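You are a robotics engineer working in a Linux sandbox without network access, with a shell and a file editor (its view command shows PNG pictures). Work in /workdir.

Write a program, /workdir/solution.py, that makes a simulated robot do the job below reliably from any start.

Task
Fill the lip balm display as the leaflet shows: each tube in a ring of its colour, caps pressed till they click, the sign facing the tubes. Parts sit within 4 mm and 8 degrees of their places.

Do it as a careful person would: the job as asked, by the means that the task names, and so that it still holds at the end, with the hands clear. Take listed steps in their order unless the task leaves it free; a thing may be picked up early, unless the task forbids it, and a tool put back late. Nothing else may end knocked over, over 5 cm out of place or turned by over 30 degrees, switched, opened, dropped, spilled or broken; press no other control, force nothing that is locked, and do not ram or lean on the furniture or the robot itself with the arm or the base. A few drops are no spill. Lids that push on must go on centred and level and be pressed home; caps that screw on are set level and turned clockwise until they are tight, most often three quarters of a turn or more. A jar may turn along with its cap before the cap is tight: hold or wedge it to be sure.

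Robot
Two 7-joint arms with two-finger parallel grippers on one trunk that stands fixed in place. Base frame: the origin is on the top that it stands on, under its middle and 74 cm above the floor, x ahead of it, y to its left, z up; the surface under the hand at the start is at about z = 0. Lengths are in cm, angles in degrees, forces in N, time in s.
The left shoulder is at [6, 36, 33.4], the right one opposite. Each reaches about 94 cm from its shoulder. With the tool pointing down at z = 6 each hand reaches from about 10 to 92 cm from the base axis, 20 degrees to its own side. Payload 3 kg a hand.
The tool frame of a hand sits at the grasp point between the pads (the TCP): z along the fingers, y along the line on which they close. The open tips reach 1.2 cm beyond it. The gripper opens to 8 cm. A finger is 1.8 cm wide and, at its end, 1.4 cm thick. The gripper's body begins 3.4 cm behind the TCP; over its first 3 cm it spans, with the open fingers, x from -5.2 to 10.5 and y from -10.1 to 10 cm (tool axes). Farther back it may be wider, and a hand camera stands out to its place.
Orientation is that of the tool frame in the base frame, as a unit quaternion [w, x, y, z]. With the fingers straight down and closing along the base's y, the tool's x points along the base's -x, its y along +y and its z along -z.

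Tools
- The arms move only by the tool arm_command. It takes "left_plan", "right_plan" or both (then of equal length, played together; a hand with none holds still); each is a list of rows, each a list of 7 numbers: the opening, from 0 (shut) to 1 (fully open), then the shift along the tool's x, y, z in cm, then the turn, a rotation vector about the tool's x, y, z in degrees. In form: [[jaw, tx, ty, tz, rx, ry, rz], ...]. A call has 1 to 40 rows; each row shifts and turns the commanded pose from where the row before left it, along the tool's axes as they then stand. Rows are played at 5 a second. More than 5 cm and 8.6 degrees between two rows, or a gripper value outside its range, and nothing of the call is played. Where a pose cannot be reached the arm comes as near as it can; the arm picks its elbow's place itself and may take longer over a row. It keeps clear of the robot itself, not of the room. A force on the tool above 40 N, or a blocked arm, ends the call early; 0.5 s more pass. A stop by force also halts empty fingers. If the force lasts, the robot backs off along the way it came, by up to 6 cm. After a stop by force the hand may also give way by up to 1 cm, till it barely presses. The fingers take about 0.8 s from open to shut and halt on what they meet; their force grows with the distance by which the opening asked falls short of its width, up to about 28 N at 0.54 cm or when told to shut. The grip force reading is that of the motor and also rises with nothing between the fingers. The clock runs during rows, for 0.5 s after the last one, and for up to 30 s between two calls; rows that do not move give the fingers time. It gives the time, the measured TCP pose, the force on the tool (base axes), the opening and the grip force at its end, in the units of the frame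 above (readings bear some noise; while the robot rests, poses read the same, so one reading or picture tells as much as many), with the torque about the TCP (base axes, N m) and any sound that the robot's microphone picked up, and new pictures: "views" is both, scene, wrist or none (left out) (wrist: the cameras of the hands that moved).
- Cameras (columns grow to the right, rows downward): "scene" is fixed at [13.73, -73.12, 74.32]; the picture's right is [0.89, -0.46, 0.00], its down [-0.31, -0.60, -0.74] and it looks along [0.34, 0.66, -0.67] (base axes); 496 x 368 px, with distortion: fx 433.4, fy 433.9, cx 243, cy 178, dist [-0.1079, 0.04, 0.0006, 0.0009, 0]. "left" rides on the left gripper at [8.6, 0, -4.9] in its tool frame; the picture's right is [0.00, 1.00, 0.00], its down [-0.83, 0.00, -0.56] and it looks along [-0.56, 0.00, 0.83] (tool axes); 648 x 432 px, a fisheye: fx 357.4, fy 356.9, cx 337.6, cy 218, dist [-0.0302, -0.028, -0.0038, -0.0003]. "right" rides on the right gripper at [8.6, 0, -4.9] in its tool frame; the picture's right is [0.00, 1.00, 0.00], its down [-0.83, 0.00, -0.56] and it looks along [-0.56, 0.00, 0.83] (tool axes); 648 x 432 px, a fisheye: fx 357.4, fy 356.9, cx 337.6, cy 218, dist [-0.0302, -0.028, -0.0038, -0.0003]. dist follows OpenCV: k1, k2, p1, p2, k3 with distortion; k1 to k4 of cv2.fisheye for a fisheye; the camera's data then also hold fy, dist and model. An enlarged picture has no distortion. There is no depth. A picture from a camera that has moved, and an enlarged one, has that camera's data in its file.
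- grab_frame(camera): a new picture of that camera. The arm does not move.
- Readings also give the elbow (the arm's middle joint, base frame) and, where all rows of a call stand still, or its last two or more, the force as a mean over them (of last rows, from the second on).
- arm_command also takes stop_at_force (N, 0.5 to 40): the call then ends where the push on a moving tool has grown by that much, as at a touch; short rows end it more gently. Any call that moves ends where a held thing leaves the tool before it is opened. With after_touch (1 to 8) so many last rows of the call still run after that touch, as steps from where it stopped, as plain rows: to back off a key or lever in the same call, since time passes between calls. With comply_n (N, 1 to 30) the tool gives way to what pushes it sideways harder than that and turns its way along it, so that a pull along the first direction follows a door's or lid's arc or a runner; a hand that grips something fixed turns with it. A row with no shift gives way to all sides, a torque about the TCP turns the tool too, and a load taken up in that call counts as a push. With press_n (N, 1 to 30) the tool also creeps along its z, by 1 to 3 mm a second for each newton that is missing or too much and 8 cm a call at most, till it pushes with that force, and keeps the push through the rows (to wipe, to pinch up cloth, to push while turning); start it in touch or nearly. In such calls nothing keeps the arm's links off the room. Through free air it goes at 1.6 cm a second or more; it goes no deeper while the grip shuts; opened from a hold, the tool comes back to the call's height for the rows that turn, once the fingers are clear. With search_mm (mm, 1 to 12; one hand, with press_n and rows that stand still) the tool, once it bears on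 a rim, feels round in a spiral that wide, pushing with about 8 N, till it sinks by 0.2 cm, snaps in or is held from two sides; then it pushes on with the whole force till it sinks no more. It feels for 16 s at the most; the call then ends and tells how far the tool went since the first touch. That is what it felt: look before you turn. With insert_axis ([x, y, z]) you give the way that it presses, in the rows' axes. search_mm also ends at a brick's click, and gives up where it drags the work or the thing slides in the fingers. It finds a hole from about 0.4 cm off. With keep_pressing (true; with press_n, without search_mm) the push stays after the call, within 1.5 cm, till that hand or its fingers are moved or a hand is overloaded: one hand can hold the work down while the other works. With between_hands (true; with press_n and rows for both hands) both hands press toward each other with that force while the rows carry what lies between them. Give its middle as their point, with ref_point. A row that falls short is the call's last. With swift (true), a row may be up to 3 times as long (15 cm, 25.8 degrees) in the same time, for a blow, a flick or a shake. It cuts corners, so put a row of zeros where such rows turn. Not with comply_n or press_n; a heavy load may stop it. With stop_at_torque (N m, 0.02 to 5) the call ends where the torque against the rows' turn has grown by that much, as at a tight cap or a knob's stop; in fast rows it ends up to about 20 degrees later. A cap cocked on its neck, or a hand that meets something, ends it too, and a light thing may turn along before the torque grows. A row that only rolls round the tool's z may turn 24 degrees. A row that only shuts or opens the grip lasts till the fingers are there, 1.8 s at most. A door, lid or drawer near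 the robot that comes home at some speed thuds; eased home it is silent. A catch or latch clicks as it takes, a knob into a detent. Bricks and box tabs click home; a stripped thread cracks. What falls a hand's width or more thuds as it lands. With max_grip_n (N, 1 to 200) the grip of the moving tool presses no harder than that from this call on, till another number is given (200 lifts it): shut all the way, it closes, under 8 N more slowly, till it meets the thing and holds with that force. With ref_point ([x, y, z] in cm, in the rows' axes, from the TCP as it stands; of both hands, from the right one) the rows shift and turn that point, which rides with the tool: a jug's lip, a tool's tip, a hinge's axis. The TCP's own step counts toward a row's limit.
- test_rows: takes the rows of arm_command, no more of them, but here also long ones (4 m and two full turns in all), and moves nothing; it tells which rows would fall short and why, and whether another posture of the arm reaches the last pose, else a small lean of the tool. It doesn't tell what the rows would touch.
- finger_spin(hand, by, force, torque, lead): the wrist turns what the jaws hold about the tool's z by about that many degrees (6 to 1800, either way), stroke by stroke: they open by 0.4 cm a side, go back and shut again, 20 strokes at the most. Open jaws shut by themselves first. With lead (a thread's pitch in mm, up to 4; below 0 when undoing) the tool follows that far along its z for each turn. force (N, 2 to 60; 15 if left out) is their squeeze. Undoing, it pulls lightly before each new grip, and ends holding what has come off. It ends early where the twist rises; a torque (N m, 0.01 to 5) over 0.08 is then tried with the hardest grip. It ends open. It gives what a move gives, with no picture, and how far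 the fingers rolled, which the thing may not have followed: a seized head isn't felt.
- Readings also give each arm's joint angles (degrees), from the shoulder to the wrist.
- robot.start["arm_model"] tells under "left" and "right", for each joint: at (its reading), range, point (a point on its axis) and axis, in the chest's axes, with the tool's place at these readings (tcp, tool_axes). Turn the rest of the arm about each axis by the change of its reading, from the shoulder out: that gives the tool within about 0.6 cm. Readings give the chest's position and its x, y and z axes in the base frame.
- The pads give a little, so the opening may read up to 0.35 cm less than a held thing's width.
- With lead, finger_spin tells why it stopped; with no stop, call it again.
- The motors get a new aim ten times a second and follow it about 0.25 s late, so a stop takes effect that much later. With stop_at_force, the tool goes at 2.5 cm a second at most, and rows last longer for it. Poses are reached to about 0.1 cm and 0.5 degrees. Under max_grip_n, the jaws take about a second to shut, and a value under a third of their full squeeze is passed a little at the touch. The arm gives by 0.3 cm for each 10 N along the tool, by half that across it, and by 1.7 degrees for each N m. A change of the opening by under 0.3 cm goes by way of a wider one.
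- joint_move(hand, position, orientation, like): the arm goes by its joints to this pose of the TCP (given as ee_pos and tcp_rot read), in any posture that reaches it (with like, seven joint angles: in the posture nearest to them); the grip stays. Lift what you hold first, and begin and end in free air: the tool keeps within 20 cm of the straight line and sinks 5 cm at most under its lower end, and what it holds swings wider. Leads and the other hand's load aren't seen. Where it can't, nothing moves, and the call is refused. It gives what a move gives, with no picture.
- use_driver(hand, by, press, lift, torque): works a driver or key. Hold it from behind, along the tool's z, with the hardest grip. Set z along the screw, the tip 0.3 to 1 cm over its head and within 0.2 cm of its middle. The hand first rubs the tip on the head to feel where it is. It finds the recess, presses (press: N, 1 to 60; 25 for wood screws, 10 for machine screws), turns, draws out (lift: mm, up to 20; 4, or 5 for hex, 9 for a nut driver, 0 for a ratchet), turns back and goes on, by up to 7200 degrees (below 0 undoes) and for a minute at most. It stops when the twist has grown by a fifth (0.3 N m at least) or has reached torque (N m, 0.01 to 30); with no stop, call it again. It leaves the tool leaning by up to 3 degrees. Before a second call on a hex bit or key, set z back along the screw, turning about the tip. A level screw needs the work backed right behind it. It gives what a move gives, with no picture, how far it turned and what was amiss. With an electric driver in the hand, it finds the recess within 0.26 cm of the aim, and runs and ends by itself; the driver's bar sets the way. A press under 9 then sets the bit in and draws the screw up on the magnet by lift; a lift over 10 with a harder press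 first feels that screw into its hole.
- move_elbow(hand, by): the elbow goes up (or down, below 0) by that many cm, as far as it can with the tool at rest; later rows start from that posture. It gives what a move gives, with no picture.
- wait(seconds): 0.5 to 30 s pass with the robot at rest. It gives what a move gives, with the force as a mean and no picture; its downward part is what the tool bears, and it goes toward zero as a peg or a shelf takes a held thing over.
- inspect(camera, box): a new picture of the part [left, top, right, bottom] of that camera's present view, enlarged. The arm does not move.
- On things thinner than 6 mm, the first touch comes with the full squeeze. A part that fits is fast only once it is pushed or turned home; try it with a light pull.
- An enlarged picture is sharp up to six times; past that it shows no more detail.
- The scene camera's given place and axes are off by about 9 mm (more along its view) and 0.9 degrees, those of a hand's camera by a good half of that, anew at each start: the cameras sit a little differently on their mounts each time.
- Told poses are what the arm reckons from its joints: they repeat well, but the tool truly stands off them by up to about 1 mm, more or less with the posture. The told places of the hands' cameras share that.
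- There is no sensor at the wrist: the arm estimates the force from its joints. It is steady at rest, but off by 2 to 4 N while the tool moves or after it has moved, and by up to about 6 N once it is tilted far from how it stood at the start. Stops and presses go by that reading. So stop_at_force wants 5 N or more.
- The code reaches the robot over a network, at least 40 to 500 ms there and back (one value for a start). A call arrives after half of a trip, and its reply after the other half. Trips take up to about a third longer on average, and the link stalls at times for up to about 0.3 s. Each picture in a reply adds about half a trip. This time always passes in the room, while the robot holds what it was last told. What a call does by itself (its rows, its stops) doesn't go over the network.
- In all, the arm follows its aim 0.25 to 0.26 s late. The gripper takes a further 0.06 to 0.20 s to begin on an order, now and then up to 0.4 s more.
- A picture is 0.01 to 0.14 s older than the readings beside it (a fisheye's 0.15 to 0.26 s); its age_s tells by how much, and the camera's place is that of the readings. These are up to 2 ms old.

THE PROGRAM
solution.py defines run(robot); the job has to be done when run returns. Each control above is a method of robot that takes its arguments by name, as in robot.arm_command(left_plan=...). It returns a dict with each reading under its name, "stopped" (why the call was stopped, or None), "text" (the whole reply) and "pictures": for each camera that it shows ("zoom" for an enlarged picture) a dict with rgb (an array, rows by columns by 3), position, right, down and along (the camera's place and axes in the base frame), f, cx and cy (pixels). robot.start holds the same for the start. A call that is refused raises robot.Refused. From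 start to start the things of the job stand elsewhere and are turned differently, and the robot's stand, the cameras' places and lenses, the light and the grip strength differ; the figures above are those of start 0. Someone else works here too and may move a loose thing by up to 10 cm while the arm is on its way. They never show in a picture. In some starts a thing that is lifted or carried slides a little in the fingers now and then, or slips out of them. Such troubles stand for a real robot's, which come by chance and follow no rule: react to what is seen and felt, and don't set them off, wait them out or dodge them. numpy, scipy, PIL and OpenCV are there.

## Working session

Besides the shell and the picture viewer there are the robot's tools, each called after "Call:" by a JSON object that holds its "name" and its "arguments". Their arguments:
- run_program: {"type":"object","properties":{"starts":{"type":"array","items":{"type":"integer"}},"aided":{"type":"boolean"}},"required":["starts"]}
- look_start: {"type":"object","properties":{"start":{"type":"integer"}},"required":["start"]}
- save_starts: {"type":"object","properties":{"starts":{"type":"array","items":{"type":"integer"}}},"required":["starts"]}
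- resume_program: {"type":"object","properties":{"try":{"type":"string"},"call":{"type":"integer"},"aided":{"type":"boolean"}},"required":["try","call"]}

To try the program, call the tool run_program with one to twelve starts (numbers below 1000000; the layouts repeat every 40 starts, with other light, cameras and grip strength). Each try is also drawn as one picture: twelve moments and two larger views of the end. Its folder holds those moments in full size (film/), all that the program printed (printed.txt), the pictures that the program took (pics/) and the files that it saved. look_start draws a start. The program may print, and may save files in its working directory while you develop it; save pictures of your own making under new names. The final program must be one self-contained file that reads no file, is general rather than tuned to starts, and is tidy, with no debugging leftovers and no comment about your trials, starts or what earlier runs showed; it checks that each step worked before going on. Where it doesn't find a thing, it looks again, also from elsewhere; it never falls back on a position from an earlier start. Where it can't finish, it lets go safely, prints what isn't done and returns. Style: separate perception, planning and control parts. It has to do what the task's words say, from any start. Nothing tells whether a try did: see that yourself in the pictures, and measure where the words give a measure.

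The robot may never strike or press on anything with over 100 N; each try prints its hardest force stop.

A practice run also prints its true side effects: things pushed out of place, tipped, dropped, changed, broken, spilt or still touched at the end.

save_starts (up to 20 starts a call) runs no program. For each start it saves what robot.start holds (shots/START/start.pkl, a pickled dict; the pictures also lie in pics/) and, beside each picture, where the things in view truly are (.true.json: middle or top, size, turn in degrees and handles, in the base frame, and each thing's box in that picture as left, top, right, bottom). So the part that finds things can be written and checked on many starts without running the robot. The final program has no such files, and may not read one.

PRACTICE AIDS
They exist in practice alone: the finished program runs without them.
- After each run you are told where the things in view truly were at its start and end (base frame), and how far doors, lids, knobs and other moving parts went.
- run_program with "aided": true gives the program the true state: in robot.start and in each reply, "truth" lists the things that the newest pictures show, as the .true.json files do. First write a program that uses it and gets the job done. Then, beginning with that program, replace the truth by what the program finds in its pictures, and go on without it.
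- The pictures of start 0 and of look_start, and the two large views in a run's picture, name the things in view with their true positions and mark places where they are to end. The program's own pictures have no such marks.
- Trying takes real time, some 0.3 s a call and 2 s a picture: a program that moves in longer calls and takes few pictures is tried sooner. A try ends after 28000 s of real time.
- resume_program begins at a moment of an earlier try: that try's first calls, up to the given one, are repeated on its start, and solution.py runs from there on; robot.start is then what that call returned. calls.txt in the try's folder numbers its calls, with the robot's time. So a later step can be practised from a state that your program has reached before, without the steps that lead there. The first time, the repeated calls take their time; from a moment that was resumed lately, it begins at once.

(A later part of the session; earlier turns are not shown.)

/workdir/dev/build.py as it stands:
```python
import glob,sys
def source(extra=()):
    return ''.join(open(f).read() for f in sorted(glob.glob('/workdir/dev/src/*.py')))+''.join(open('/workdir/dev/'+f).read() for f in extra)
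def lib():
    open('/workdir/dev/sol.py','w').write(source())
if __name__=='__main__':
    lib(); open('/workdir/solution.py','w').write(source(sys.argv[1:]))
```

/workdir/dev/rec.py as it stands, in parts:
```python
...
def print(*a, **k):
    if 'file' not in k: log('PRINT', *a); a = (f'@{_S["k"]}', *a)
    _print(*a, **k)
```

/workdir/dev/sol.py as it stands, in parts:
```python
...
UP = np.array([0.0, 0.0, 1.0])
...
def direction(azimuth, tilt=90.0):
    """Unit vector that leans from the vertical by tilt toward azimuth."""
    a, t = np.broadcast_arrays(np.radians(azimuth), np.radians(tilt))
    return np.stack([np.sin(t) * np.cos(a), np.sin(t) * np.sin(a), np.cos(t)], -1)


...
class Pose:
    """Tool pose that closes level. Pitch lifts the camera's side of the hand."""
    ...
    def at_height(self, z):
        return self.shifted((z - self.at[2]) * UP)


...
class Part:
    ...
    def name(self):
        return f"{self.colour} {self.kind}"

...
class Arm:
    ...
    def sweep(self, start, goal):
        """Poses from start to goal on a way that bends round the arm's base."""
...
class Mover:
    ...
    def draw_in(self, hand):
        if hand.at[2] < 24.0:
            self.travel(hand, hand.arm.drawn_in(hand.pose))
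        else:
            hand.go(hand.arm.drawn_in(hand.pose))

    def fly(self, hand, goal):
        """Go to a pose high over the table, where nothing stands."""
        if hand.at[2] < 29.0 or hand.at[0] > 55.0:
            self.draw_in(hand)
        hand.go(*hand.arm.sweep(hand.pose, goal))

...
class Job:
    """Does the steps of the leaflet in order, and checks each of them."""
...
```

```bash
cd /workdir/dev; grep -n "find_parts\|^pick\|look_round\|put_down\|PRINT" /workdir/runs/015_start127/log.txt | cut -c1-210 | sed -n '2,52p' | grep -v "find_parts .*w(.*w(.*w(" | tail -32
```

```text
365:pick @260 right green tube [ 32.25 -47.42   3.5 ] pose [ 32.3  -47.43   4.7 ] 350 10.0 gap 3.2 cost 1.8
402:pick @285 left orange tube [ 21.11 -34.71   3.  ] pose [ 21.27 -34.65   4.15] 200 -35.0 gap 2.4 cost 6.3
408:    find_parts o(21.2,-34.8)0.93 g(21.3,-39.6)0.94 w(23.9,-35.2)0.36 g(24.0,-37.2)0.23
416:put_down @295
425:look_round @302
434:    find_parts o(20.4,0.3)0.81
438:pick @316 right orange tube [20.38  0.29  3.  ] pose [20.38  0.29  4.2 ] 130 0.0 gap 3.2 cost 0.6
442:    find_parts oL(20.5,0.5)0.47
473:pick @339 right green tube [ 21.57 -39.14   3.  ] pose [ 21.77 -39.14   4.13] 0 40.0 gap 3.2 cost 4.0
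479:    find_parts gL(21.5,-39.0)0.31
487:put_down @349
496:look_round @356
505:    find_parts gL(19.9,-0.1)0.26
507:PRINT no green tube is in sight and in reach
597:pick @408 right green tube [20.   -0.07  3.  ] pose [20.   -0.07  4.2 ] 130 0.0 gap 3.2 cost 0.6
601:    find_parts gL(20.0,-0.5)0.30
634:pick @433 right white cap [31.25 30.57  1.05] pose [31.25 30.57  1.7 ] 90 0.0 gap 3.2 cost 2.1
673:pick @459 right white cap [26.89 19.32  1.55] pose [26.89 19.32  2.8 ] 110 0.0 gap 3.2 cost 2.9
679:    find_parts w(27.0,19.3)0.95 w(22.0,29.3)0.81
714:pick @487 right white cap [21.89 29.32  1.05] pose [21.91 29.28  1.7 ] 110 -10.0 gap 3.2 cost 3.1
719:    find_parts w(22.0,29.4)0.93
754:pick @514 left sign [43.46 18.46  6.53] pose [43.46 18.46 10.33] -90 0.0 gap 2.0 cost 0.6
934:    find_parts gL(35.5,-60.0)0.33 wL(26.3,38.6)0.25 gL(27.5,-59.0)0.24 wL(39.6,36.9)0.26 gL(41.6,-63.4)0.21 wL(24.9,40.2)0.21
936:PRINT no sign is in sight and in reach
1022:    find_parts gL(36.7,-61.2)0.41 wL(39.7,36.9)0.31 gL(27.9,-59.0)0.26 wL(25.1,40.1)0.22
1028:pick @633 left sign [ 34.35 -22.24   6.6 ] pose [ 34.35 -22.24  10.4 ] 175 0.0 gap 2.0 cost 1.0
1035:PRINT the sign is no longer where it was
1121:    find_parts gL(36.7,-61.1)0.43 gL(31.3,-59.5)0.30 wL(39.6,36.8)0.23 gL(42.0,-62.4)0.24 wL(25.4,39.7)0.22 gL(26.0,-60.2)0.21
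1123:PRINT no sign is in sight and in reach
1212:    find_parts gL(35.3,-59.9)0.35 gL(27.6,-59.0)0.26 wL(26.0,39.0)0.24 wL(39.6,36.9)0.25 gL(41.6,-63.4)0.23 wL(27.2,37.8)0.22
1214:PRINT no sign is in sight and in reach
1256:PRINT line 1701, in go
```

Call:
{"name": "run_program", "arguments": {"starts": [170,173,177,179,198,164,193,180,187,172], "aided": true}}

```text
start 170: the program ran to its end; ended at 2159 s after 720 calls; force stops 0; side effects: none; picture: runs/018_start170/film.png
truly, at the start (base frame, cm): display block middle [29.2, 11.0, 2.3], turned 5.0 degrees; orange lip balm middle [23.6, -5.4, 3.0], turned -102.0 degrees; purple lip balm middle [30.9, -32.3, 3.0], turned 97.0 degrees; purple lip balm middle [44.4, 9.2, 3.0], turned 158.0 degrees; orange lip balm middle [39.6, -5.3, 3.0], turned -146.0 degrees; green lip balm middle [26.2, -22.4, 3.5], turned -62.0 degrees; orange lip balm middle [39.6, -24.5, 3.5], turned 0.0 degrees; green lip balm middle [21.9, -25.5, 3.5], turned 75.0 degrees; lip balm sign middle [38.5, 38.5, 6.5], turned -90.0 degrees; lip balm cap middle [18.3, 24.6, 1.1], turned 83.0 degrees; lip balm cap middle [38.1, 21.6, 1.1], turned 5.0 degrees; lip balm cap middle [18.0, 36.2, 1.1], turned 80.0 degrees; lip balm cap middle [37.3, 25.1, 1.1], turned -92.0 degrees; lip balm cap middle [46.4, 28.3, 1.1], turned -51.0 degrees; lip balm cap middle [22.4, 54.8, 1.1], turned -41.0 degrees; lip balm cap middle [30.3, 45.0, 1.6], turned 146.0 degrees
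truly, at the end (base frame, cm): display block middle [29.2, 11.0, 2.3], turned 5.0 degrees; orange lip balm middle [35.9, 12.7, 6.0], turned -27.0 degrees; purple lip balm middle [31.4, 12.3, 6.0], turned 62.0 degrees; purple lip balm middle [26.8, 11.8, 6.0], turned -166.0 degrees; orange lip balm middle [22.2, 11.4, 6.0], turned -120.0 degrees; green lip balm middle [25.0, 6.4, 4.2], turned -27.0 degrees; orange lip balm middle [29.6, 6.8, 4.2], turned 55.0 degrees; green lip balm middle [34.1, 7.3, 4.2], turned 101.0 degrees; lip balm sign middle [38.5, 38.5, 6.5], turned -90.0 degrees; lip balm cap middle [25.0, 6.4, 6.9], turned 88.0 degrees; lip balm cap middle [31.4, 12.3, 8.7], turned 39.0 degrees; lip balm cap middle [18.0, 36.2, 1.1], turned 80.0 degrees; lip balm cap middle [26.8, 11.8, 8.7], turned -65.0 degrees; lip balm cap middle [22.2, 11.4, 8.7], turned -85.0 degrees; lip balm cap middle [35.9, 12.7, 8.7], turned -106.0 degrees; lip balm cap middle [29.6, 6.8, 6.9], turned -28.0 degrees
@250 the cap's top was in doubt
@408 the left arm fell short
@428 the right arm fell short
@439 no white cap is in sight and in reach
@484 no white cap is in sight and in reach
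@528 no white cap is in sight and in reach
@574 no white cap is in sight and in reach
@619 no white cap is in sight and in reach
@665 no white cap is in sight and in reach
@711 no white cap is in sight and in reach
@720   File "solution.py", line 2408, in g
    return f(s, *a, **k)
  File "solution.py", line 1948, in look_everywhere
    views = self.mover.survey()
  File "solution.py", line 1871, in survey
    views.append(hand.look())
                 ~~~~~~~~~^^
  File "solution.py", line 1786, in look
    return self.view(self.robot.grab_frame(camera=self.name)["pictures"][self.name])
                     ~~~~~~~~~~~~~~~~~~~~~^^^^^^^^^^^^^^^^^^
  File "solution.py", line 2360, in call
    assert _S['k'] < _S.get('limit', 720), 'dev limit'
           ^^^^^^^^^^^^^^^^^^^^^^^^^^^^^^
AssertionError: dev limit

@720 t 2159.2 pics 198 calls 720

start 173: the program ran to its end; ended at 1931 s after 720 calls; force stops 0; side effects: none; picture: runs/018_start173/film.png
truly, at the start (base frame, cm): display block middle [28.8, -4.4, 2.3], turned -1.0 degrees; orange lip balm middle [22.8, -25.5, 3.5], turned 116.0 degrees; purple lip balm middle [29.6, -32.0, 3.5], turned -164.0 degrees; purple lip balm middle [43.3, -6.1, 3.0], turned -51.0 degrees; orange lip balm middle [17.2, -18.3, 3.0], turned 92.0 degrees; green lip balm middle [42.9, -12.0, 3.0], turned 85.0 degrees; orange lip balm middle [23.2, -21.6, 3.5], turned -158.0 degrees; green lip balm middle [13.5, -15.5, 3.0], turned 152.0 degrees; lip balm sign middle [38.5, 35.3, 6.5], turned -86.0 degrees; lip balm cap middle [34.3, 21.4, 1.1], turned -52.0 degrees; lip balm cap middle [34.2, 42.7, 1.6], turned -172.0 degrees; lip balm cap middle [30.1, 16.6, 1.1], turned 152.0 degrees; lip balm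 cap middle [34.9, 34.9, 1.6], turned -127.0 degrees; lip balm cap middle [45.4, 17.0, 1.1], turned 127.0 degrees; display leaflet middle [57.3, -6.9, 13.3], turned -89.0 degrees; pink sock middle [56.5, 25.9, 1.6], its own corners (two of the hem, then the upper outer ends) [[63.4, 24.8, 1.0], [52.7, 23.9, 4.9], [60.8, 25.7, 0.2], [60.9, 20.2, 0.9]], the middle of its top edge [56.1, 30.2, 0.1], 40% lying open
truly, at the end (base frame, cm): display block middle [28.8, -4.4, 2.3], turned -1.0 degrees; orange lip balm middle [28.7, -8.6, 4.2], turned 145.0 degrees; purple lip balm middle [31.1, -3.5, 6.0], turned -175.0 degrees; purple lip balm middle [26.5, -3.3, 6.0], turned 179.0 degrees; orange lip balm middle [35.7, -3.5, 6.0], turned 141.0 degrees; green lip balm middle [24.1, -8.6, 4.2], turned 24.0 degrees; orange lip balm middle [21.9, -3.3, 6.0], turned -151.0 degrees; green lip balm middle [33.3, -8.7, 4.2], turned -49.0 degrees; lip balm sign middle [38.5, 35.3, 6.5], turned -86.0 degrees; lip balm cap middle [21.9, -3.3, 8.7], turned 66.0 degrees; lip balm cap middle [31.1, -3.5, 8.7], turned -23.0 degrees; lip balm cap middle [24.1, -8.6, 6.9], turned 177.0 degrees; lip balm cap middle [26.5, -3.3, 8.7], turned 171.0 degrees; lip balm cap middle [16.0, 31.4, 1.1], turned -19.0 degrees; lip balm cap middle [28.7, -8.6, 6.9], turned -29.0 degrees; lip balm cap middle [35.7, -3.4, 8.7], turned -4.0 degrees
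@341 the left arm fell short
@419 no white cap is in sight and in reach
@463 no white cap is in sight and in reach
@507 no white cap is in sight and in reach
@551 no white cap is in sight and in reach
@593 no white cap is in sight and in reach
@637 no white cap is in sight and in reach
@679 no white cap is in sight and in reach
@720     ~~~~~~~~~~~~~~~~~~~~^^^^^^^^^^^^^^^^^^^^^^^^^^^^^^^^^^^^^^^^^^^^^^^^^^^^^^^^^^^^^^^
  File "solution.py", line 1821, in can_visit
    return hand.reaches(poses[1:])
           ~~~~~~~~~~~~^^^^^^^^^^^
  File "solution.py", line 1770, in reaches
    return "every row is in reach" in self.robot.test_rows(**{f"{self.name}_plan": rows})["text"]
                                      ~~~~~~~~~~~~~~~~~~~~^^^^^^^^^^^^^^^^^^^^^^^^^^^^^^^
  File "solution.py", line 2360, in call
    assert _S['k'] < _S.get('limit', 720), 'dev limit'
           ^^^^^^^^^^^^^^^^^^^^^^^^^^^^^^
AssertionError: dev limit

@720 t 1929.3 pics 206 calls 720

start 177: the program ran to its end; ended at 2305 s after 720 calls; force stops 0; side effects: none; picture: runs/018_start177/film.png
truly, at the start (base frame, cm): display block middle [30.5, -5.6, 2.3], turned -89.0 degrees; orange lip balm middle [29.8, -21.6, 3.0], turned -81.0 degrees; purple lip balm middle [44.4, -18.2, 3.0], turned 36.0 degrees; purple lip balm middle [24.7, -19.4, 3.0], turned -88.0 degrees; orange lip balm middle [33.3, -22.0, 3.0], turned -32.0 degrees; green lip balm middle [21.3, -37.9, 3.5], turned 88.0 degrees; orange lip balm middle [44.9, -35.4, 3.0], turned 6.0 degrees; green lip balm middle [33.9, -47.2, 3.5], turned 30.0 degrees; lip balm sign middle [38.5, 23.5, 6.5], turned -90.0 degrees; lip balm cap middle [44.2, 11.2, 1.1], turned -132.0 degrees; lip balm cap middle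 [45.9, 17.1, 1.1], turned 55.0 degrees; lip balm cap middle [17.1, 32.6, 1.1], turned 44.0 degrees; lip balm cap middle [10.7, 5.1, 1.1], turned 150.0 degrees; lip balm cap middle [19.5, 5.5, 1.1], turned -4.0 degrees; lip balm cap middle [26.1, 29.6, 1.6], turned 68.0 degrees; lip balm cap middle [17.0, 13.3, 1.1], turned -63.0 degrees
truly, at the end (base frame, cm): display block middle [30.5, -5.6, 2.3], turned -89.0 degrees; orange lip balm middle [26.3, -5.7, 4.2], turned -129.0 degrees; purple lip balm middle [31.5, -3.3, 6.0], turned -24.0 degrees; purple lip balm middle [31.5, -7.8, 6.0], turned -117.0 degrees; orange lip balm middle [31.6, -12.4, 6.0], turned 29.0 degrees; green lip balm middle [26.4, -10.2, 4.2], turned 89.0 degrees; orange lip balm middle [31.4, 1.4, 6.0], turned 87.0 degrees; green lip balm middle [26.3, -1.1, 4.2], turned -149.0 degrees; lip balm sign middle [38.5, 23.5, 6.5], turned -90.0 degrees; lip balm cap middle [31.5, -3.3, 8.7], turned 149.0 degrees; lip balm cap middle [31.4, 1.4, 8.7], turned -4.0 degrees; lip balm cap middle [17.1, 32.6, 1.1], turned 44.0 degrees; lip balm cap middle [26.3, -5.7, 6.9], turned -19.0 degrees; lip balm cap middle [31.5, -7.8, 8.7], turned -53.0 degrees; lip balm cap middle [26.3, -1.1, 6.9], turned 120.0 degrees; lip balm cap middle [31.6, -12.4, 8.7], turned -82.0 degrees
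@445 the right arm fell short
@452 the left arm was stopped in row 15 (left hand): the arm was blocked (arm near the robot's body); the commanded pose is now the measured one
@505 no white cap is in sight and in reach
@550 no white cap is in sight and in reach
@599 no white cap is in sight and in reach
@653 no white cap is in sight and in reach
@705 no white cap is in sight and in reach
@720 line 1727, in go
    stopped = self.play(self.rows(way, step) + self.still(2))
  File "solution.py", line 1714, in play
    self.reading = self.robot.arm_command(**{f"{self.name}_plan": rows[first:first + 40]},
                   ~~~~~~~~~~~~~~~~~~~~~~^^^^^^^^^^^^^^^^^^^^^^^^^^^^^^^^^^^^^^^^^^^^^^^^^
                                          views="none", **options)
                                          ^^^^^^^^^^^^^^^^^^^^^^^^
  File "solution.py", line 2360, in call
    assert _S['k'] < _S.get('limit', 720), 'dev limit'
           ^^^^^^^^^^^^^^^^^^^^^^^^^^^^^^
AssertionError: dev limit

@720 t 2304.0 pics 189 calls 720

start 179: the program ran to its end; ended at 772 s after 478 calls; force stops 0; side effects: none; picture: runs/018_start179/film.png
truly, at the start (base frame, cm): display block middle [38.2, 2.0, 2.3], turned -7.0 degrees; orange lip balm middle [24.5, -11.8, 3.0], turned -65.0 degrees; purple lip balm middle [48.7, -29.9, 3.0], turned 162.0 degrees; purple lip balm middle [29.5, -9.8, 3.0], turned -56.0 degrees; orange lip balm middle [42.7, -37.0, 3.0], turned 100.0 degrees; green lip balm middle [23.3, -22.7, 3.0], turned -31.0 degrees; orange lip balm middle [23.7, -28.1, 3.0], turned -155.0 degrees; green lip balm middle [43.4, -16.0, 3.5], turned 73.0 degrees; lip balm sign middle [43.9, 32.6, 6.5], turned -91.0 degrees; lip balm cap middle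 [48.2, 15.6, 1.1], turned 124.0 degrees; lip balm cap middle [22.8, 23.7, 1.1], turned 99.0 degrees; lip balm cap middle [52.6, 41.7, 1.1], turned 44.0 degrees; lip balm cap middle [17.9, -1.0, 1.1], turned -3.0 degrees; lip balm cap middle [36.7, 27.9, 1.6], turned 84.0 degrees; lip balm cap middle [18.6, 37.9, 1.1], turned 125.0 degrees; lip balm cap middle [51.6, 24.5, 1.1], turned -9.0 degrees
truly, at the end (base frame, cm): display block middle [38.2, 2.0, 2.3], turned -7.0 degrees; orange lip balm middle [45.2, 2.2, 6.0], turned -2.0 degrees; purple lip balm middle [40.6, 2.8, 6.0], turned -85.0 degrees; purple lip balm middle [36.1, 3.3, 6.0], turned 8.0 degrees; orange lip balm middle [31.4, 3.9, 6.0], turned 163.0 degrees; green lip balm middle [42.2, -2.7, 4.2], turned -8.0 degrees; orange lip balm middle [37.6, -2.1, 4.2], turned -142.0 degrees; green lip balm middle [33.1, -1.5, 4.2], turned 74.0 degrees; lip balm sign middle [39.0, 7.8, 9.0], turned -7.0 degrees; lip balm cap middle [31.4, 3.9, 8.7], turned 118.0 degrees; lip balm cap middle [37.6, -2.1, 6.9], turned 57.0 degrees; lip balm cap middle [36.1, 3.3, 8.7], turned 95.0 degrees; lip balm cap middle [45.2, 2.2, 8.7], turned 90.0 degrees; lip balm cap middle [33.1, -1.5, 6.9], turned -4.0 degrees; lip balm cap middle [42.2, -2.7, 6.9], turned 29.0 degrees; lip balm cap middle [40.6, 2.8, 8.7], turned 103.0 degrees
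@478 undone []
@478 t 771.7 pics 117 calls 478

start 198: the program ran to its end; ended at 950 s after 579 calls; force stops 0; side effects: none; picture: runs/018_start198/film.png
truly, at the start (base frame, cm): display block middle [31.0, -7.1, 2.3], turned -86.0 degrees; orange lip balm middle [42.0, -17.4, 3.0], turned -68.0 degrees; purple lip balm middle [16.7, -30.5, 3.0], turned 172.0 degrees; purple lip balm middle [35.5, -32.9, 3.5], turned 102.0 degrees; orange lip balm middle [33.2, -42.7, 3.5], turned -165.0 degrees; green lip balm middle [37.5, -20.6, 3.0], turned 6.0 degrees; orange lip balm middle [46.1, -9.0, 3.0], turned -55.0 degrees; green lip balm middle [16.5, -22.7, 3.0], turned 52.0 degrees; lip balm sign middle [38.5, 25.2, 6.5], turned -85.0 degrees; lip balm cap middle [15.4, 6.3, 1.1], turned -53.0 degrees; lip balm cap middle [34.5, 18.0, 1.6], turned 153.0 degrees; lip balm cap middle [40.7, 10.2, 1.1], turned -164.0 degrees; lip balm cap middle [46.2, 2.4, 1.1], turned 107.0 degrees; lip balm cap middle [22.3, 25.5, 1.6], turned 65.0 degrees; lip balm cap middle [20.7, 34.5, 1.1], turned 19.0 degrees; lip balm cap middle [31.3, 9.4, 1.1], turned -180.0 degrees
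truly, at the end (base frame, cm): display block middle [31.0, -7.1, 2.3], turned -86.0 degrees; orange lip balm middle [31.4, -0.1, 6.0], turned -3.0 degrees; purple lip balm middle [32.1, -9.4, 6.0], turned -114.0 degrees; purple lip balm middle [31.8, -4.7, 6.0], turned 107.0 degrees; orange lip balm middle [26.8, -7.5, 4.2], turned -121.0 degrees; green lip balm middle [26.4, -2.9, 4.2], turned -70.0 degrees; orange lip balm middle [32.5, -13.9, 6.0], turned -140.0 degrees; green lip balm middle [27.2, -12.0, 4.2], turned -4.0 degrees; lip balm sign middle [36.7, -6.8, 9.0], turned -86.0 degrees; lip balm cap middle [32.5, -13.9, 8.7], turned -37.0 degrees; lip balm cap middle [26.4, -2.9, 6.9], turned -92.0 degrees; lip balm cap middle [31.8, -4.7, 8.7], turned -169.0 degrees; lip balm cap middle [31.4, -0.1, 8.7], turned 41.0 degrees; lip balm cap middle [26.8, -7.5, 6.9], turned 38.0 degrees; lip balm cap middle [27.2, -12.0, 6.9], turned 78.0 degrees; lip balm cap middle [32.1, -9.4, 8.7], turned 165.0 degrees
@439 the fingers missed the white cap
@467 the cap's top was in doubt
@482 the right arm fell short
@579 undone []
@579 t 949.8 pics 135 calls 579

start 164: the program ran to its end; ended at 1246 s after 709 calls; force stops 0; side effects: none; picture: runs/018_start164/film.png
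truly, at the start (base frame, cm): display block middle [41.8, 16.8, 2.3], turned 177.0 degrees; orange lip balm middle [20.3, -1.1, 3.0], turned -13.0 degrees; purple lip balm middle [19.2, 5.2, 3.0], turned 22.0 degrees; purple lip balm middle [28.1, -4.3, 3.0], turned -14.0 degrees; orange lip balm middle [28.7, 3.1, 3.0], turned 4.0 degrees; green lip balm middle [50.0, 1.0, 3.0], turned 69.0 degrees; orange lip balm middle [38.0, -3.2, 3.0], turned -52.0 degrees; green lip balm middle [38.5, -23.9, 3.5], turned -127.0 degrees; lip balm sign middle [43.5, 38.5, 6.5], turned -90.0 degrees; lip balm cap middle [27.2, 18.4, 1.1], turned 130.0 degrees; lip balm cap middle [24.5, 42.1, 1.1], turned -110.0 degrees; lip balm cap middle [18.6, 32.6, 0.8], turned 145.0 degrees; lip balm cap middle [52.0, 31.6, 1.1], turned -85.0 degrees; lip balm cap middle [44.6, 26.8, 1.1], turned -107.0 degrees; lip balm cap middle [38.7, 37.6, 1.6], turned 104.0 degrees; lip balm cap middle [32.6, 3.2, 1.1], turned 169.0 degrees
truly, at the end (base frame, cm): display block middle [41.8, 16.8, 2.3], turned 177.0 degrees; orange lip balm middle [42.0, 21.0, 4.2], turned -56.0 degrees; purple lip balm middle [39.4, 16.0, 6.0], turned -2.0 degrees; purple lip balm middle [44.1, 15.7, 6.0], turned 53.0 degrees; orange lip balm middle [34.8, 16.2, 6.0], turned 2.0 degrees; green lip balm middle [46.6, 20.8, 4.2], turned 126.0 degrees; orange lip balm middle [48.6, 15.4, 6.0], turned -24.0 degrees; green lip balm middle [37.4, 21.2, 4.2], turned 170.0 degrees; lip balm sign middle [41.5, 11.0, 9.0], turned 177.0 degrees; lip balm cap middle [39.4, 16.0, 8.7], turned -104.0 degrees; lip balm cap middle [42.0, 21.0, 6.9], turned -172.0 degrees; lip balm cap middle [18.6, 32.6, 0.8], turned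 145.0 degrees; lip balm cap middle [48.6, 15.4, 8.7], turned -179.0 degrees; lip balm cap middle [46.6, 20.8, 6.9], turned -112.0 degrees; lip balm cap middle [34.8, 16.2, 8.7], turned -129.0 degrees; lip balm cap middle [44.1, 15.7, 8.7], turned -154.0 degrees
@316 the green tube slipped from the fingers
@368 the green tube slipped from the fingers
@584 the white cap is no longer as it was seen
@593 the white cap is no longer as it was seen
@602 the white cap is no longer as it was seen
@611 the white cap is no longer as it was seen
@620 the white cap is no longer as it was seen
@629 the white cap is no longer as it was seen
@638 the white cap is no longer as it was seen
@647 the white cap is no longer as it was seen
@656 the white cap is no longer as it was seen
@665 the white cap is no longer as it was seen
@709 undone [('cap', 6)]
@709 t 1245.8 pics 188 calls 709

start 193: the program ran to its end; ended at 1397 s after 720 calls; force stops 0; side effects: none; picture: runs/018_start193/film.png
truly, at the start (base frame, cm): display block middle [31.4, -1.3, 2.3], turned -74.0 degrees; orange lip balm middle [49.3, 1.5, 3.0], turned 158.0 degrees; purple lip balm middle [19.5, -19.7, 3.0], turned 76.0 degrees; purple lip balm middle [38.1, -35.0, 3.5], turned 84.0 degrees; orange lip balm middle [49.0, -33.9, 3.0], turned 173.0 degrees; green lip balm middle [32.5, -16.2, 3.0], turned 42.0 degrees; orange lip balm middle [46.9, -42.8, 3.0], turned 51.0 degrees; green lip balm middle [17.1, -28.2, 3.0], turned 106.0 degrees; lip balm sign middle [43.5, 28.5, 6.5], turned -90.0 degrees; lip balm cap middle [50.7, 29.4, 1.1], turned -84.0 degrees; lip balm cap middle [34.0, 20.2, 1.6], turned -128.0 degrees; lip balm cap middle [51.1, 35.6, 1.1], turned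 60.0 degrees; lip balm cap middle [22.8, 28.4, 1.1], turned -16.0 degrees; lip balm cap middle [44.9, 5.6, 1.1], turned -25.0 degrees; lip balm cap middle [21.0, 18.8, 1.1], turned 98.0 degrees; lip balm cap middle [21.7, 35.7, 1.1], turned 67.0 degrees
truly, at the end (base frame, cm): display block middle [31.4, -1.3, 2.3], turned -74.0 degrees; orange lip balm middle [30.5, 5.7, 6.0], turned -116.0 degrees; purple lip balm middle [32.9, -3.2, 6.0], turned 91.0 degrees; purple lip balm middle [31.7, 1.2, 6.0], turned 130.0 degrees; orange lip balm middle [34.2, -7.7, 6.0], turned -150.0 degrees; green lip balm middle [26.1, 2.0, 4.2], turned -51.0 degrees; orange lip balm middle [27.3, -2.5, 4.2], turned -144.0 degrees; green lip balm middle [28.6, -6.9, 4.2], turned 82.0 degrees; lip balm sign middle [43.5, 28.5, 6.5], turned -90.0 degrees; lip balm cap middle [31.7, 1.2, 8.7], turned -17.0 degrees; lip balm cap middle [26.1, 2.0, 6.9], turned -72.0 degrees; lip balm cap middle [32.9, -3.2, 8.7], turned 106.0 degrees; lip balm cap middle [27.3, -2.5, 6.9], turned -41.0 degrees; lip balm cap middle [30.5, 5.7, 8.7], turned 42.0 degrees; lip balm cap middle [34.2, -7.7, 8.7], turned 63.0 degrees; lip balm cap middle [46.2, 10.0, 1.1], turned -41.0 degrees
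@354 the orange tube slipped from the fingers
@551 the cap's top was in doubt
@575 the white cap slipped from the fingers
@674 the cap's top was in doubt
@675 no white cap is in sight and in reach
@720 ) if sign else self.watcher.sight_part(hand, grasp)
                                                              ~~~~~~~~~~~~~~~~~~~~~~~^^^^^^^^^^^^^
  File "solution.py", line 2006, in sight_part
    views = [hand.look()]
             ~~~~~~~~~^^
  File "solution.py", line 1786, in look
    return self.view(self.robot.grab_frame(camera=self.name)["pictures"][self.name])
                     ~~~~~~~~~~~~~~~~~~~~~^^^^^^^^^^^^^^^^^^
  File "solution.py", line 2360, in call
    assert _S['k'] < _S.get('limit', 720), 'dev limit'
           ^^^^^^^^^^^^^^^^^^^^^^^^^^^^^^
AssertionError: dev limit

@720 t 1396.8 pics 184 calls 720

start 180: the program ran to its end; ended at 855 s after 489 calls; force stops 0; side effects: none; picture: runs/018_start180/film.png
truly, at the start (base frame, cm): display block middle [35.3, 0.7, 2.3], turned -90.0 degrees; orange lip balm middle [47.4, 0.8, 3.0], turned 115.0 degrees; purple lip balm middle [22.4, -9.2, 3.0], turned 44.0 degrees; purple lip balm middle [50.7, -24.5, 3.0], turned -63.0 degrees; orange lip balm middle [51.0, -20.8, 3.0], turned -107.0 degrees; green lip balm middle [30.9, -14.4, 3.0], turned -30.0 degrees; green lip balm middle [49.8, -40.8, 3.0], turned 64.0 degrees; lip balm sign middle [42.4, 29.3, 6.5], turned -92.0 degrees; lip balm cap middle [49.5, 19.0, 1.1], turned -178.0 degrees; lip balm cap middle [37.8, 21.0, 1.6], turned -73.0 degrees; lip balm cap middle [24.8, -1.2, 1.1], turned 124.0 degrees; lip balm cap middle [26.0, 26.8, 1.6], turned -48.0 degrees; lip balm cap middle [25.9, 36.2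, 1.6], turned 132.0 degrees; lip balm cap middle [18.7, 5.5, 1.1], turned -5.0 degrees; lip balm cap middle [42.8, 15.3, 1.1], turned 43.0 degrees; display leaflet middle [64.0, -20.5, 13.3], turned -90.0 degrees
truly, at the end (base frame, cm): display block middle [35.3, 0.7, 2.3], turned -90.0 degrees; orange lip balm middle [36.3, 7.6, 6.0], turned 106.0 degrees; purple lip balm middle [36.4, 3.0, 6.0], turned 75.0 degrees; purple lip balm middle [36.3, -1.7, 6.0], turned -2.0 degrees; orange lip balm middle [36.3, -6.3, 6.0], turned 172.0 degrees; green lip balm middle [31.1, -3.9, 4.2], turned -110.0 degrees; orange lip balm middle [31.1, 0.7, 4.2], turned -20.0 degrees; green lip balm middle [31.1, 5.3, 4.2], turned -154.0 degrees; lip balm sign middle [41.1, 0.7, 9.0], turned -90.0 degrees; lip balm cap middle [36.4, 3.0, 8.7], turned 123.0 degrees; lip balm cap middle [31.1, 5.3, 6.9], turned -144.0 degrees; lip balm cap middle [36.3, -6.3, 8.7], turned 47.0 degrees; lip balm cap middle [31.1, 0.7, 6.9], turned -59.0 degrees; lip balm cap middle [31.1, -3.9, 6.9], turned 143.0 degrees; lip balm cap middle [36.3, -1.7, 8.7], turned -65.0 degrees; lip balm cap middle [36.3, 7.6, 8.7], turned 53.0 degrees
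@489 undone []
@489 t 855.3 pics 118 calls 489

start 187: the program ran to its end; ended at 1025 s after 525 calls; force stops 0; side effects: none; picture: runs/018_start187/film.png
truly, at the start (base frame, cm): display block middle [33.2, 5.1, 2.3], turned -91.0 degrees; orange lip balm middle [47.0, 1.1, 3.0], turned 72.0 degrees; purple lip balm middle [45.4, 11.0, 3.0], turned 163.0 degrees; purple lip balm middle [47.0, -6.3, 3.0], turned -34.0 degrees; orange lip balm middle [42.5, -37.3, 3.0], turned 82.0 degrees; green lip balm middle [25.0, -30.6, 3.5], turned -30.0 degrees; orange lip balm middle [23.0, -6.3, 3.0], turned -173.0 degrees; green lip balm middle [49.1, -29.0, 3.0], turned 86.0 degrees; lip balm sign middle [43.5, 33.5, 6.5], turned -90.0 degrees; lip balm cap middle [51.2, 29.5, 1.1], turned 18.0 degrees; lip balm cap middle [41.3, 45.0, 1.1], turned 3.0 degrees; lip balm cap middle [36.7, 32.9, 1.6], turned -120.0 degrees; lip balm cap middle [48.8, 18.7, 1.1], turned -178.0 degrees; lip balm cap middle [21.6, -1.0, 1.1], turned -6.0 degrees; lip balm cap middle [22.1, 26.9, 1.1], turned -18.0 degrees; display leaflet middle [64.0, -15.5, 13.3], turned -90.0 degrees
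truly, at the end (base frame, cm): display block middle [33.2, 5.1, 2.3], turned -91.0 degrees; orange lip balm middle [34.2, 12.1, 6.0], turned 121.0 degrees; purple lip balm middle [34.2, 7.5, 6.0], turned 152.0 degrees; purple lip balm middle [34.1, 2.8, 6.0], turned 6.0 degrees; orange lip balm middle [29.0, 5.2, 4.2], turned -139.0 degrees; green lip balm middle [28.9, 0.6, 4.2], turned -91.0 degrees; orange lip balm middle [34.1, -1.8, 6.0], turned -164.0 degrees; green lip balm middle [29.1, 9.8, 4.2], turned -124.0 degrees; lip balm sign middle [38.6, 5.1, 9.0], turned -91.0 degrees; lip balm cap middle [34.1, 2.8, 8.7], turned -84.0 degrees; lip balm cap middle [28.9, 0.6, 6.9], turned -86.0 degrees; lip balm cap middle [29.0, 5.2, 6.9], turned 179.0 degrees; lip balm cap middle [34.1, -1.8, 8.7], turned 139.0 degrees; lip balm cap middle [34.2, 12.1, 8.7], turned -149.0 degrees; lip balm cap middle [34.2, 7.5, 8.7], turned -48.0 degrees; lip balm cap middle [29.1, 9.8, 6.9], turned 1.0 degrees
@220 the white cap is no longer as it was seen
@297 no orange tube is in sight and in reach
@525 undone []
@525 t 1025.2 pics 133 calls 525

start 172: the program ran to its end; ended at 906 s after 548 calls; force stops 0; side effects: none; picture: runs/018_start172/film.png
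truly, at the start (base frame, cm): display block middle [30.5, -5.5, 2.3], turned -90.0 degrees; orange lip balm middle [18.9, -44.8, 3.5], turned 2.0 degrees; purple lip balm middle [32.9, -30.9, 3.5], turned 128.0 degrees; purple lip balm middle [30.3, -20.9, 3.0], turned 64.0 degrees; orange lip balm middle [35.9, -21.0, 3.0], turned 161.0 degrees; green lip balm middle [44.5, -0.1, 3.0], turned 19.0 degrees; orange lip balm middle [18.8, -11.6, 3.0], turned -68.0 degrees; green lip balm middle [22.6, -23.3, 3.0], turned 120.0 degrees; lip balm sign middle [38.5, 23.5, 6.5], turned -90.0 degrees; lip balm cap middle [16.1, 16.9, 1.1], turned 86.0 degrees; lip balm cap middle [29.0, 34.9, 1.1], turned 60.0 degrees; lip balm cap middle [19.5, 3.3, 1.1], turned 22.0 degrees; lip balm cap middle [39.1, 8.1, 1.1], turned 45.0 degrees; lip balm cap middle [34.3, 17.5, 1.6], turned -96.0 degrees; lip balm cap middle [45.6, 11.6, 1.1], turned 176.0 degrees; display leaflet middle [57.0, -31.1, 13.3], turned -86.0 degrees
truly, at the end (base frame, cm): display block middle [30.5, -5.5, 2.3], turned -90.0 degrees; orange lip balm middle [26.3, -5.5, 4.2], turned 12.0 degrees; purple lip balm middle [31.5, -7.8, 6.0], turned 138.0 degrees; purple lip balm middle [31.5, -3.2, 6.0], turned 74.0 degrees; orange lip balm middle [31.5, 1.4, 6.0], turned -169.0 degrees; green lip balm middle [26.4, -0.9, 4.2], turned -71.0 degrees; orange lip balm middle [31.5, -12.4, 6.0], turned -58.0 degrees; green lip balm middle [26.3, -10.1, 4.2], turned 41.0 degrees; lip balm sign middle [36.0, -5.5, 9.0], turned -90.0 degrees; lip balm cap middle [31.5, -12.4, 8.7], turned -64.0 degrees; lip balm cap middle [26.3, -10.1, 6.9], turned -149.0 degrees; lip balm cap middle [31.5, -3.2, 8.7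], turned -18.0 degrees; lip balm cap middle [31.5, 1.4, 8.7], turned 65.0 degrees; lip balm cap middle [26.4, -0.9, 6.9], turned 24.0 degrees; lip balm cap middle [26.3, -5.5, 6.9], turned -124.0 degrees; lip balm cap middle [31.5, -7.8, 8.7], turned 156.0 degrees
@40 the pictures of the display do not agree
@548 undone []
@548 t 906.0 pics 136 calls 548
```

```bash
cd /workdir/dev; ./lg 018_start170 398 440 175 all | grep -v "measure_block\|height_in\|#[0-9]* p[0-9]\|^    find_parts\|measure_part .*tube" | sed -e 's/ F \[[^]]*\]//; s/hand would fall short: row \([0-9]*\)[0-9, ]*/r\1/; s/the arm would meet//' | head -48
```

```text
  #398 t715 arm l 3  [29.62, 6.64, 9.51] g 1.6 q [40, 13, 14, 140, -15, 57, -8]
  #399 t717 arm l 9 {'stop_at_force': 9.0} [29.66, 6.65, 8.06] g 1.6 q [41, 16, 14, 140, -16, 55, -7]
  #400 t719 arm l 6  [29.68, 6.54, 7.61] g 1.6 q [41, 17, 14, 140, -17, 54, -6] heard: snap
  #401 t721 arm l 3  [29.65, 6.59, 7.63] g 1.6 q [41, 16, 14, 140, -17, 54, -6]
  #402 t722 arm l 2  [29.64, 6.59, 7.64] g 2.28 q [41, 16, 14, 140, -17, 54, -6]
  #403 t724 arm l 6  [29.65, 6.7, 12.57] g 2.28 q [40, 9, 15, 140, -14, 61, -10]
confirm @403
    measure_part white cap [29.62  6.88  6.94] d [ 0.02 -0.04  0.04] sup 0.75 err [0.02 0.08 0.04] yaw -28.0 tilt 0
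    measure_part white cap [29.59  6.98  7.27] d [-0.01  0.06 -0.08] sup 0.66 err [-0.01  0.18  0.37] yaw -28.0 tilt 0
attempt @404 cap 6
pick @405 left white cap [17.82 36.18  1.05] pose [19.3  37.55  2.47] 320 55.0 gap 7.2 cost 13.3
    measure_part white cap [17.82 36.18  1.05] d [0. 0. 0.] sup 0.00 err [-0.18 -0.02 -0.05] yaw 80.0 tilt 0
  #406 t742 arm l 3  [29.63, 6.74, 14.79] g 7.18 q [40, 6, 15, 140, -12, 64, -11]
  #407 t745 arm l 12  [20.59, 36.35, 14.72] g 7.18 q [21, -13, 0, 170, -18, 75, -9] left hand out of reach, approached as far as the arm can: row 10 (row 1
  #408 t746 arm l 3  [20.6, 36.32, 14.71] g 7.18 q [21, -13, 0, 170, -18, 75, -9] left hand out of reach, approached as far as the arm can: row 1 (row 1: t
PRINT the left arm fell short
  #409 t748 arm l 6  [20.59, 36.33, 18.73] g 7.18 q [21, -22, 0, 169, -16, 85, -11]
  #410 t750 arm l 5  [20.58, 36.32, 26.04] g 7.18 q [23, -34, 0, 165, -16, 100, -15]
  #411 t752 joi l 0 {'hand': 'left', 'position': [43.06598708066469, 20.98763236546663, 31.0], 'orientation': [0.0, 0.35924896729369227, 0.9332417583340425, 0.0], 'like': [22.
attempt @411 cap 6
  #412 t771 arm l 17  [31.8, 66.62, 31.75] g 7.18 q [-24, -27, -25, 146, -13, 60, 11]
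  #413 test right r10(row 10:  the other arm; short by 30.1 cm and 0.0 degrees; another posture of the arm reaches
pick @414 right white cap [17.82 36.18  1.05] pose [19.3  37.55  2.47] 320 55.0 gap 7.2 cost 14.4
  #416 t782 arm r 40  [27.08, 32.88, 28.03] g 7.22 q [30, 49, 57, 78, -21, 70, -78]
  #417 t783 arm r 3  [26.92, 32.91, 28.55] g 7.22 q [30, 49, 58, 78, -20, 70, -78]
  #418 t786 arm r 13  [27.01, 32.92, 13.54] g 7.22 q [32, 58, 50, 83, -26, 56, -79]
  #420 t791 arm r 15  [41.12, -0.8, 30.97] g 7.22 q [-24, -18, 65, 130, 19, 59, -107]
  #421 t794 joi r 0 {'hand': 'right', 'position': [41.12, -0.8, 30.97], 'orientation': [0.0005445423585524161, 0.9318167695715289, -0.3629259658416045, 0.0013981190358328603],
  #423 t798 arm r 14  [22.82, 27.78, 13.44] g 7.22 q [55, 31, 19, 113, 12, 24, -59]
    measure_part white cap [18.01 36.17  0.98] d [ 0.19 -0.   -0.07] sup 0.92 err [ 0.01 -0.03 -0.12] yaw 80.0 tilt 0
  #425 t803 arm r 14  [41.52, -0.5, 31.01] g 7.22 q [39, -6, 6, 129, 1, 57, -50]
  #426 t808 arm r 22  [41.37, -0.63, 30.97] g 7.22 q [29, -7, 16, 130, 2, 57, 105]
  #427 t812 arm r 17  [20.57, 36.69, 11.25] g 7.22 q [42, 54, 37, 92, 43, 34, 68] right hand out of reach, approached as far as the arm can: row 15 (row 15: 
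  #428 t813 arm r 3  [20.57, 36.69, 11.28] g 7.22 q [42, 54, 37, 92, 43, 34, 68] right hand out of reach, approached as far as the arm can: row 1 (row 1: the
PRINT the right arm fell short
  #429 t815 arm r 6  [20.48, 36.7, 15.25] g 7.22 q [42, 49, 38, 93, 43, 35, 71]
  #430 t817 arm r 7  [20.56, 36.64, 26.05] g 7.22 q [40, 38, 38, 94, 43, 42, 79]
  #431 t819 joi r 0 {'hand': 'right', 'position': [41.34533905932738, -0.6446609406726296, 31.0], 'orientation': [0.0, 0.5141873091973025, 0.8576779180207671, 0.0], 'like': [4
attempt @431 cap 6
  #432 t842 arm r 23  [31.83, -66.56, 32.32] g 7.22 q [0, -37, -46, 145, -28, 66, 23]
  #433 test left r5(row 5:  the robot's body; short by 1.3 cm and 2.0 degrees; another posture of the arm reaches 
  #434 t874 arm r 3  [31.82, -66.58, 31.06] g 7.22 q [0, -36, -46, 146, -28, 64, 23]
  #435 t876 joi r 0 {'hand': 'right', 'position': [31.82, -66.58, 31.06], 'orientation': [0.001147023327614067, 0.42184820311273075, 0.9066655905311444, -0.0005336804823473203
  #436 test right r11(row 11:  the robot's body; short by 11.1 cm and 0.0 degrees; another posture of the arm reac
  #437 t908 arm r 3  [31.67, -66.64, 32.03] g 7.22 q [-48, -25, -2, 146, -1, 59, 0]
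  #438 test left r5(row 5:  the robot's body; short by 2.4 cm and 8.0 degrees; another posture of the arm reac
  #439 test right r9(row 9:  the robot's body; short by 0.4 cm and 0.0 degrees; another posture of the arm rea
PRINT no white cap is in sight and in reach
```

```bash
cd /workdir/dev; (./lg 018_start173 405 419 300 | tail -9; echo; ./lg 018_start177 430 456 300 all) | grep -v "measure_block\|height_in\|#[0-9]* p[0-9]\|^    find_parts\|measure_part .*tube" | sed -e 's/ F \[[^]]*\]//; s/hand would fall short: row \([0-9]*\)[0-9, ]*/r\1/; s/the arm would meet//' | cut -c1-170 | head -44
```

```text
attempt @408 cap 6
  #411 test left r5(row 5:  the robot's body; short by 0.5 cm and 2.0 degrees; another posture of the arm reaches the last pose)
  #414 test right r9(row 9:  the other arm; short by 1.1 cm and 0.0 degrees; another posture of the arm reaches the last pose)
  #416 test left r5(row 5:  the robot's body; short by 0.4 cm and 1.0 degrees; another posture of the arm reaches the last pose)
  #417 test right r9(row 9:  the robot's body; short by 1.1 cm and 0.0 degrees; another posture of the arm reaches the last pose)
  #418 test left r5(row 5:  the robot's body; short by 0.5 cm and 2.0 degrees; another posture of the arm reaches the last pose)
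  #419 test right r9(row 9:  the robot's body; short by 1.2 cm and 1.0 degrees; another posture of the arm reaches the last pose)
PRINT no white cap is in sight and in reach
look_everywhere @419

  #430 t882 arm r 3  [31.87, -66.62, 31.0] g 2.28 q [-155, 61, 117, 143, -52, 82, 42]
  #431 t888 joi r 0 {'hand': 'right', 'position': [31.87, -66.62, 31.0], 'orientation': [0.0008788427957571442, 0.4218428895826538, 0.9066684272365038, -0.000408896541794
pick @432 right white cap [16.93 32.58  1.05] pose [19.22 34.2   2.19] 310 50.0 gap 8.0 cost 14.3
  #434 t897 arm r 37  [21.89, 24.08, 23.63] g 7.98 q [24, 21, 51, 121, -3, 32, -47]
  #435 t900 arm r 9  [21.78, 24.24, 13.53] g 7.98 q [32, 32, 41, 121, -12, 21, -43]
  #437 t904 arm r 13  [41.38, -0.68, 31.01] g 7.98 q [6, -9, 38, 130, 6, 57, -55]
  #438 t906 joi r 0 {'hand': 'right', 'position': [41.38, -0.68, 31.01], 'orientation': [4.1227275712668276e-05, 0.7369466301848392, -0.6759509305705882, 4.49474962369023
  #440 t910 arm r 16  [25.97, 35.85, 13.47] g 7.98 q [60, 62, 20, 52, -2, 80, -128]
    measure_part white cap [17.12 32.57  1.06] d [ 0.2  -0.    0.01] sup 0.92 err [ 0.02 -0.03 -0.04] yaw 44.0 tilt 0
  #442 t916 arm r 16  [41.41, -0.51, 31.16] g 7.98 q [34, -6, 11, 129, 1, 58, -131]
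  #443 t923 arm r 33  [41.36, -0.69, 30.97] g 7.98 q [19, -8, 26, 130, 4, 56, 115]
  #444 t927 arm r 16  [20.34, 33.32, 11.1] g 7.98 q [32, 53, 48, 106, 32, 16, 80] right hand out of reach, approached as far as the arm can: row 14 (row 14:  the robot's 
  #445 t928 arm r 3  [20.38, 33.3, 11.09] g 7.98 q [32, 53, 48, 106, 32, 16, 80] right hand out of reach, approached as far as the arm can: row 1 (row 1:  the robot's bod
PRINT the right arm fell short
  #446 t930 arm r 6  [20.4, 33.28, 15.09] g 7.98 q [31, 48, 49, 107, 33, 18, 83]
  #447 t932 arm r 7  [20.35, 33.32, 25.96] g 7.98 q [29, 34, 51, 108, 35, 27, 91]
attempt @447 cap 6
  #448 t950 arm r 11  [41.3, -0.74, 31.08] g 7.98 q [9, -9, 35, 130, 6, 57, 113]
  #449 test right r5(row 5:  the robot's body; short by 1.4 cm and 4.0 degrees; another posture of the arm reaches the last pose)
  #450 t974 arm r 23  [31.54, -66.59, 32.05] g 7.98 q [-27, -28, -22, 146, -12, 60, 9]
pick @451 left white cap [16.93 32.58  1.05] pose [19.17 34.35  2.19] 320 50.0 gap 8.0 cost 15.7
    measure_part white cap [16.93 32.58  1.05] d [0. 0. 0.] sup 0.00 err [-0.18 -0.02 -0.05] yaw 44.0 tilt 0
  #452 t979 arm l 16  [21.01, 34.7, 12.11] g 8.02 q [28, -11, -11, 171, -14, 66, -3] stops so far: 1 stopped in row 15 (left hand): the arm was blocked (arm near the robo
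PRINT the left arm was stopped in row 15 (left hand): the arm was blocked (arm near the robot's body); the commanded pose is now the measured one
  #453 t981 arm l 6  [21.05, 34.71, 16.12] g 8.02 q [27, -21, -11, 170, -14, 76, -4] stops so far: 1
look_everywhere @453
  #454 t984 arm l 11  [43.92, 23.32, 30.95] g 8.02 q [32, -25, -13, 147, -6, 57, -9] stops so far: 1
  #455 t987 arm l 11  [52.92, 1.9, 29.39] g 8.02 q [45, 20, -2, 97, -21, 86, -41] stops so far: 1
```

```bash
cd /workdir/dev; cat > x2.py <<'E'
def run(robot):
    import re
    job=Job(robot); L,R=job.hands; mv=job.mover
    base=L.arm.shoulder*[1,1,0]
    def probe(hand,az,yaw,pitch,z):
        far=Pose(base+26*direction(az)+z*UP,yaw,pitch)
        way=hand.arm.sweep(hand.pose,far.at_height(24.)); way=way[(len(way)-1)%4::4]+[far]
        radii=np.arange(21.,8.9,-0.75)
        rows=hand.rows(way+[Pose(base+r*direction(az)+z*UP,yaw,pitch) for r in radii],60.,100.)
        t=robot.test_rows(**{hand.name+'_plan':rows})['text']
        if 'every row' in t: return '<9'
        m=re.search(r'\(row (\d+): ([^;]*); short by ([\d.]+)',t)
        k=int(m.group(1))-1-(len(rows)-len(radii)); why=m.group(2)
        return f'{"way" if k<0 else round(radii[k]+float(m.group(3)),1)}'+('' if 'body' in why else 'O' if 'other arm' in why else 'J')
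    out=open('probe.txt','w')
    for hand,other,park in ((L,R,0),(R,L,50),(R,L,110)):
        mv.park(other)
        if park==110: mv.fly(L,Pose(L.arm.shoulder+40*direction(110),110.).at_height(32.))
        mv.draw_in(hand)
        for pitch,off in ((55,0),(55,-40),(55,40),(-33,20)):
            for hand.opening in (3.,8.):
                print(hand.name[0],park,'p',pitch,'off',off,'open',hand.opening,*[probe(hand,-25,-25+off+(180 if pitch<=0 else 0),pitch,z) for z in (2.3,4.5,6.5,8.5,11,14,18)],file=out,flush=True)
E
python build.py x2.py
```

```text
(no output)
```

Call:
{"name": "run_program", "arguments": {"starts": [133], "aided": true}}

```text
start 133: the program ran to its end; ended at 91 s after 176 calls; force stops 0; side effects: none; picture: runs/019_start133/film.png
truly, at the start (base frame, cm): display block middle [28.8, -4.4, 2.3], turned -1.0 degrees; orange lip balm middle [22.8, -25.5, 3.5], turned 116.0 degrees; purple lip balm middle [29.6, -32.0, 3.5], turned -164.0 degrees; purple lip balm middle [43.3, -6.1, 3.0], turned -51.0 degrees; green lip balm middle [42.9, -12.0, 3.0], turned 85.0 degrees; orange lip balm middle [23.2, -21.6, 3.5], turned -158.0 degrees; lip balm sign middle [38.5, 35.3, 6.5], turned -86.0 degrees; lip balm cap middle [20.1, 7.6, 1.1], turned 28.0 degrees; lip balm cap middle [34.3, 21.4, 1.1], turned -52.0 degrees; lip balm cap middle [34.2, 42.6, 1.6], turned -172.0 degrees; lip balm cap middle [30.1, 16.6, 1.1], turned 152.0 degrees; lip balm cap middle [34.9, 34.9, 1.6], turned -127.0 degrees; lip balm cap middle [45.4, 17.0, 1.1], turned 127.0 degrees; display leaflet middle [57.3, -6.9, 13.3], turned -89.0 degrees; pink sock middle [56.5, 25.8, 1.6], its own corners (two of the hem, then the upper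 outer ends) [[63.4, 24.8, 1.0], [52.7, 23.8, 4.9], [60.8, 25.7, 0.2], [60.9, 20.2, 0.9]], the middle of its top edge [56.1, 30.2, 0.1], 40% lying open; yellow parts tray middle [31.5, -24.5, 1.0], turned -90.0 degrees
truly, at the end (base frame, cm): display block middle [28.8, -4.4, 2.3], turned -1.0 degrees; orange lip balm middle [22.8, -25.5, 3.5], turned 116.0 degrees; purple lip balm middle [29.6, -32.0, 3.5], turned -164.0 degrees; purple lip balm middle [43.3, -6.1, 3.0], turned -51.0 degrees; orange lip balm middle [17.2, -18.3, 3.0], turned 92.0 degrees; green lip balm middle [42.9, -12.0, 3.0], turned 85.0 degrees; orange lip balm middle [23.2, -21.6, 3.5], turned -158.0 degrees; lip balm sign middle [38.5, 35.3, 6.5], turned -86.0 degrees; lip balm cap middle [34.3, 21.4, 1.1], turned -52.0 degrees; lip balm cap middle [34.2, 42.6, 1.6], turned -172.0 degrees; lip balm cap middle [30.1, 16.6, 1.1], turned 152.0 degrees; lip balm cap middle [16.0, 31.3, 1.1], turned -19.0 degrees; lip balm cap middle [34.9, 34.9, 1.6], turned -127.0 degrees; lip balm cap middle [45.4, 17.0, 1.1], turned 127.0 degrees; green face cloth middle [27.9, -47.5, 3.1], its own corners [[30.6, -43.0, 0.3], [20.6, -44.2, 0.3], [21.8, -52.5, 0.3], [38.4, -46.8, 0.5]], 18% lying open
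```

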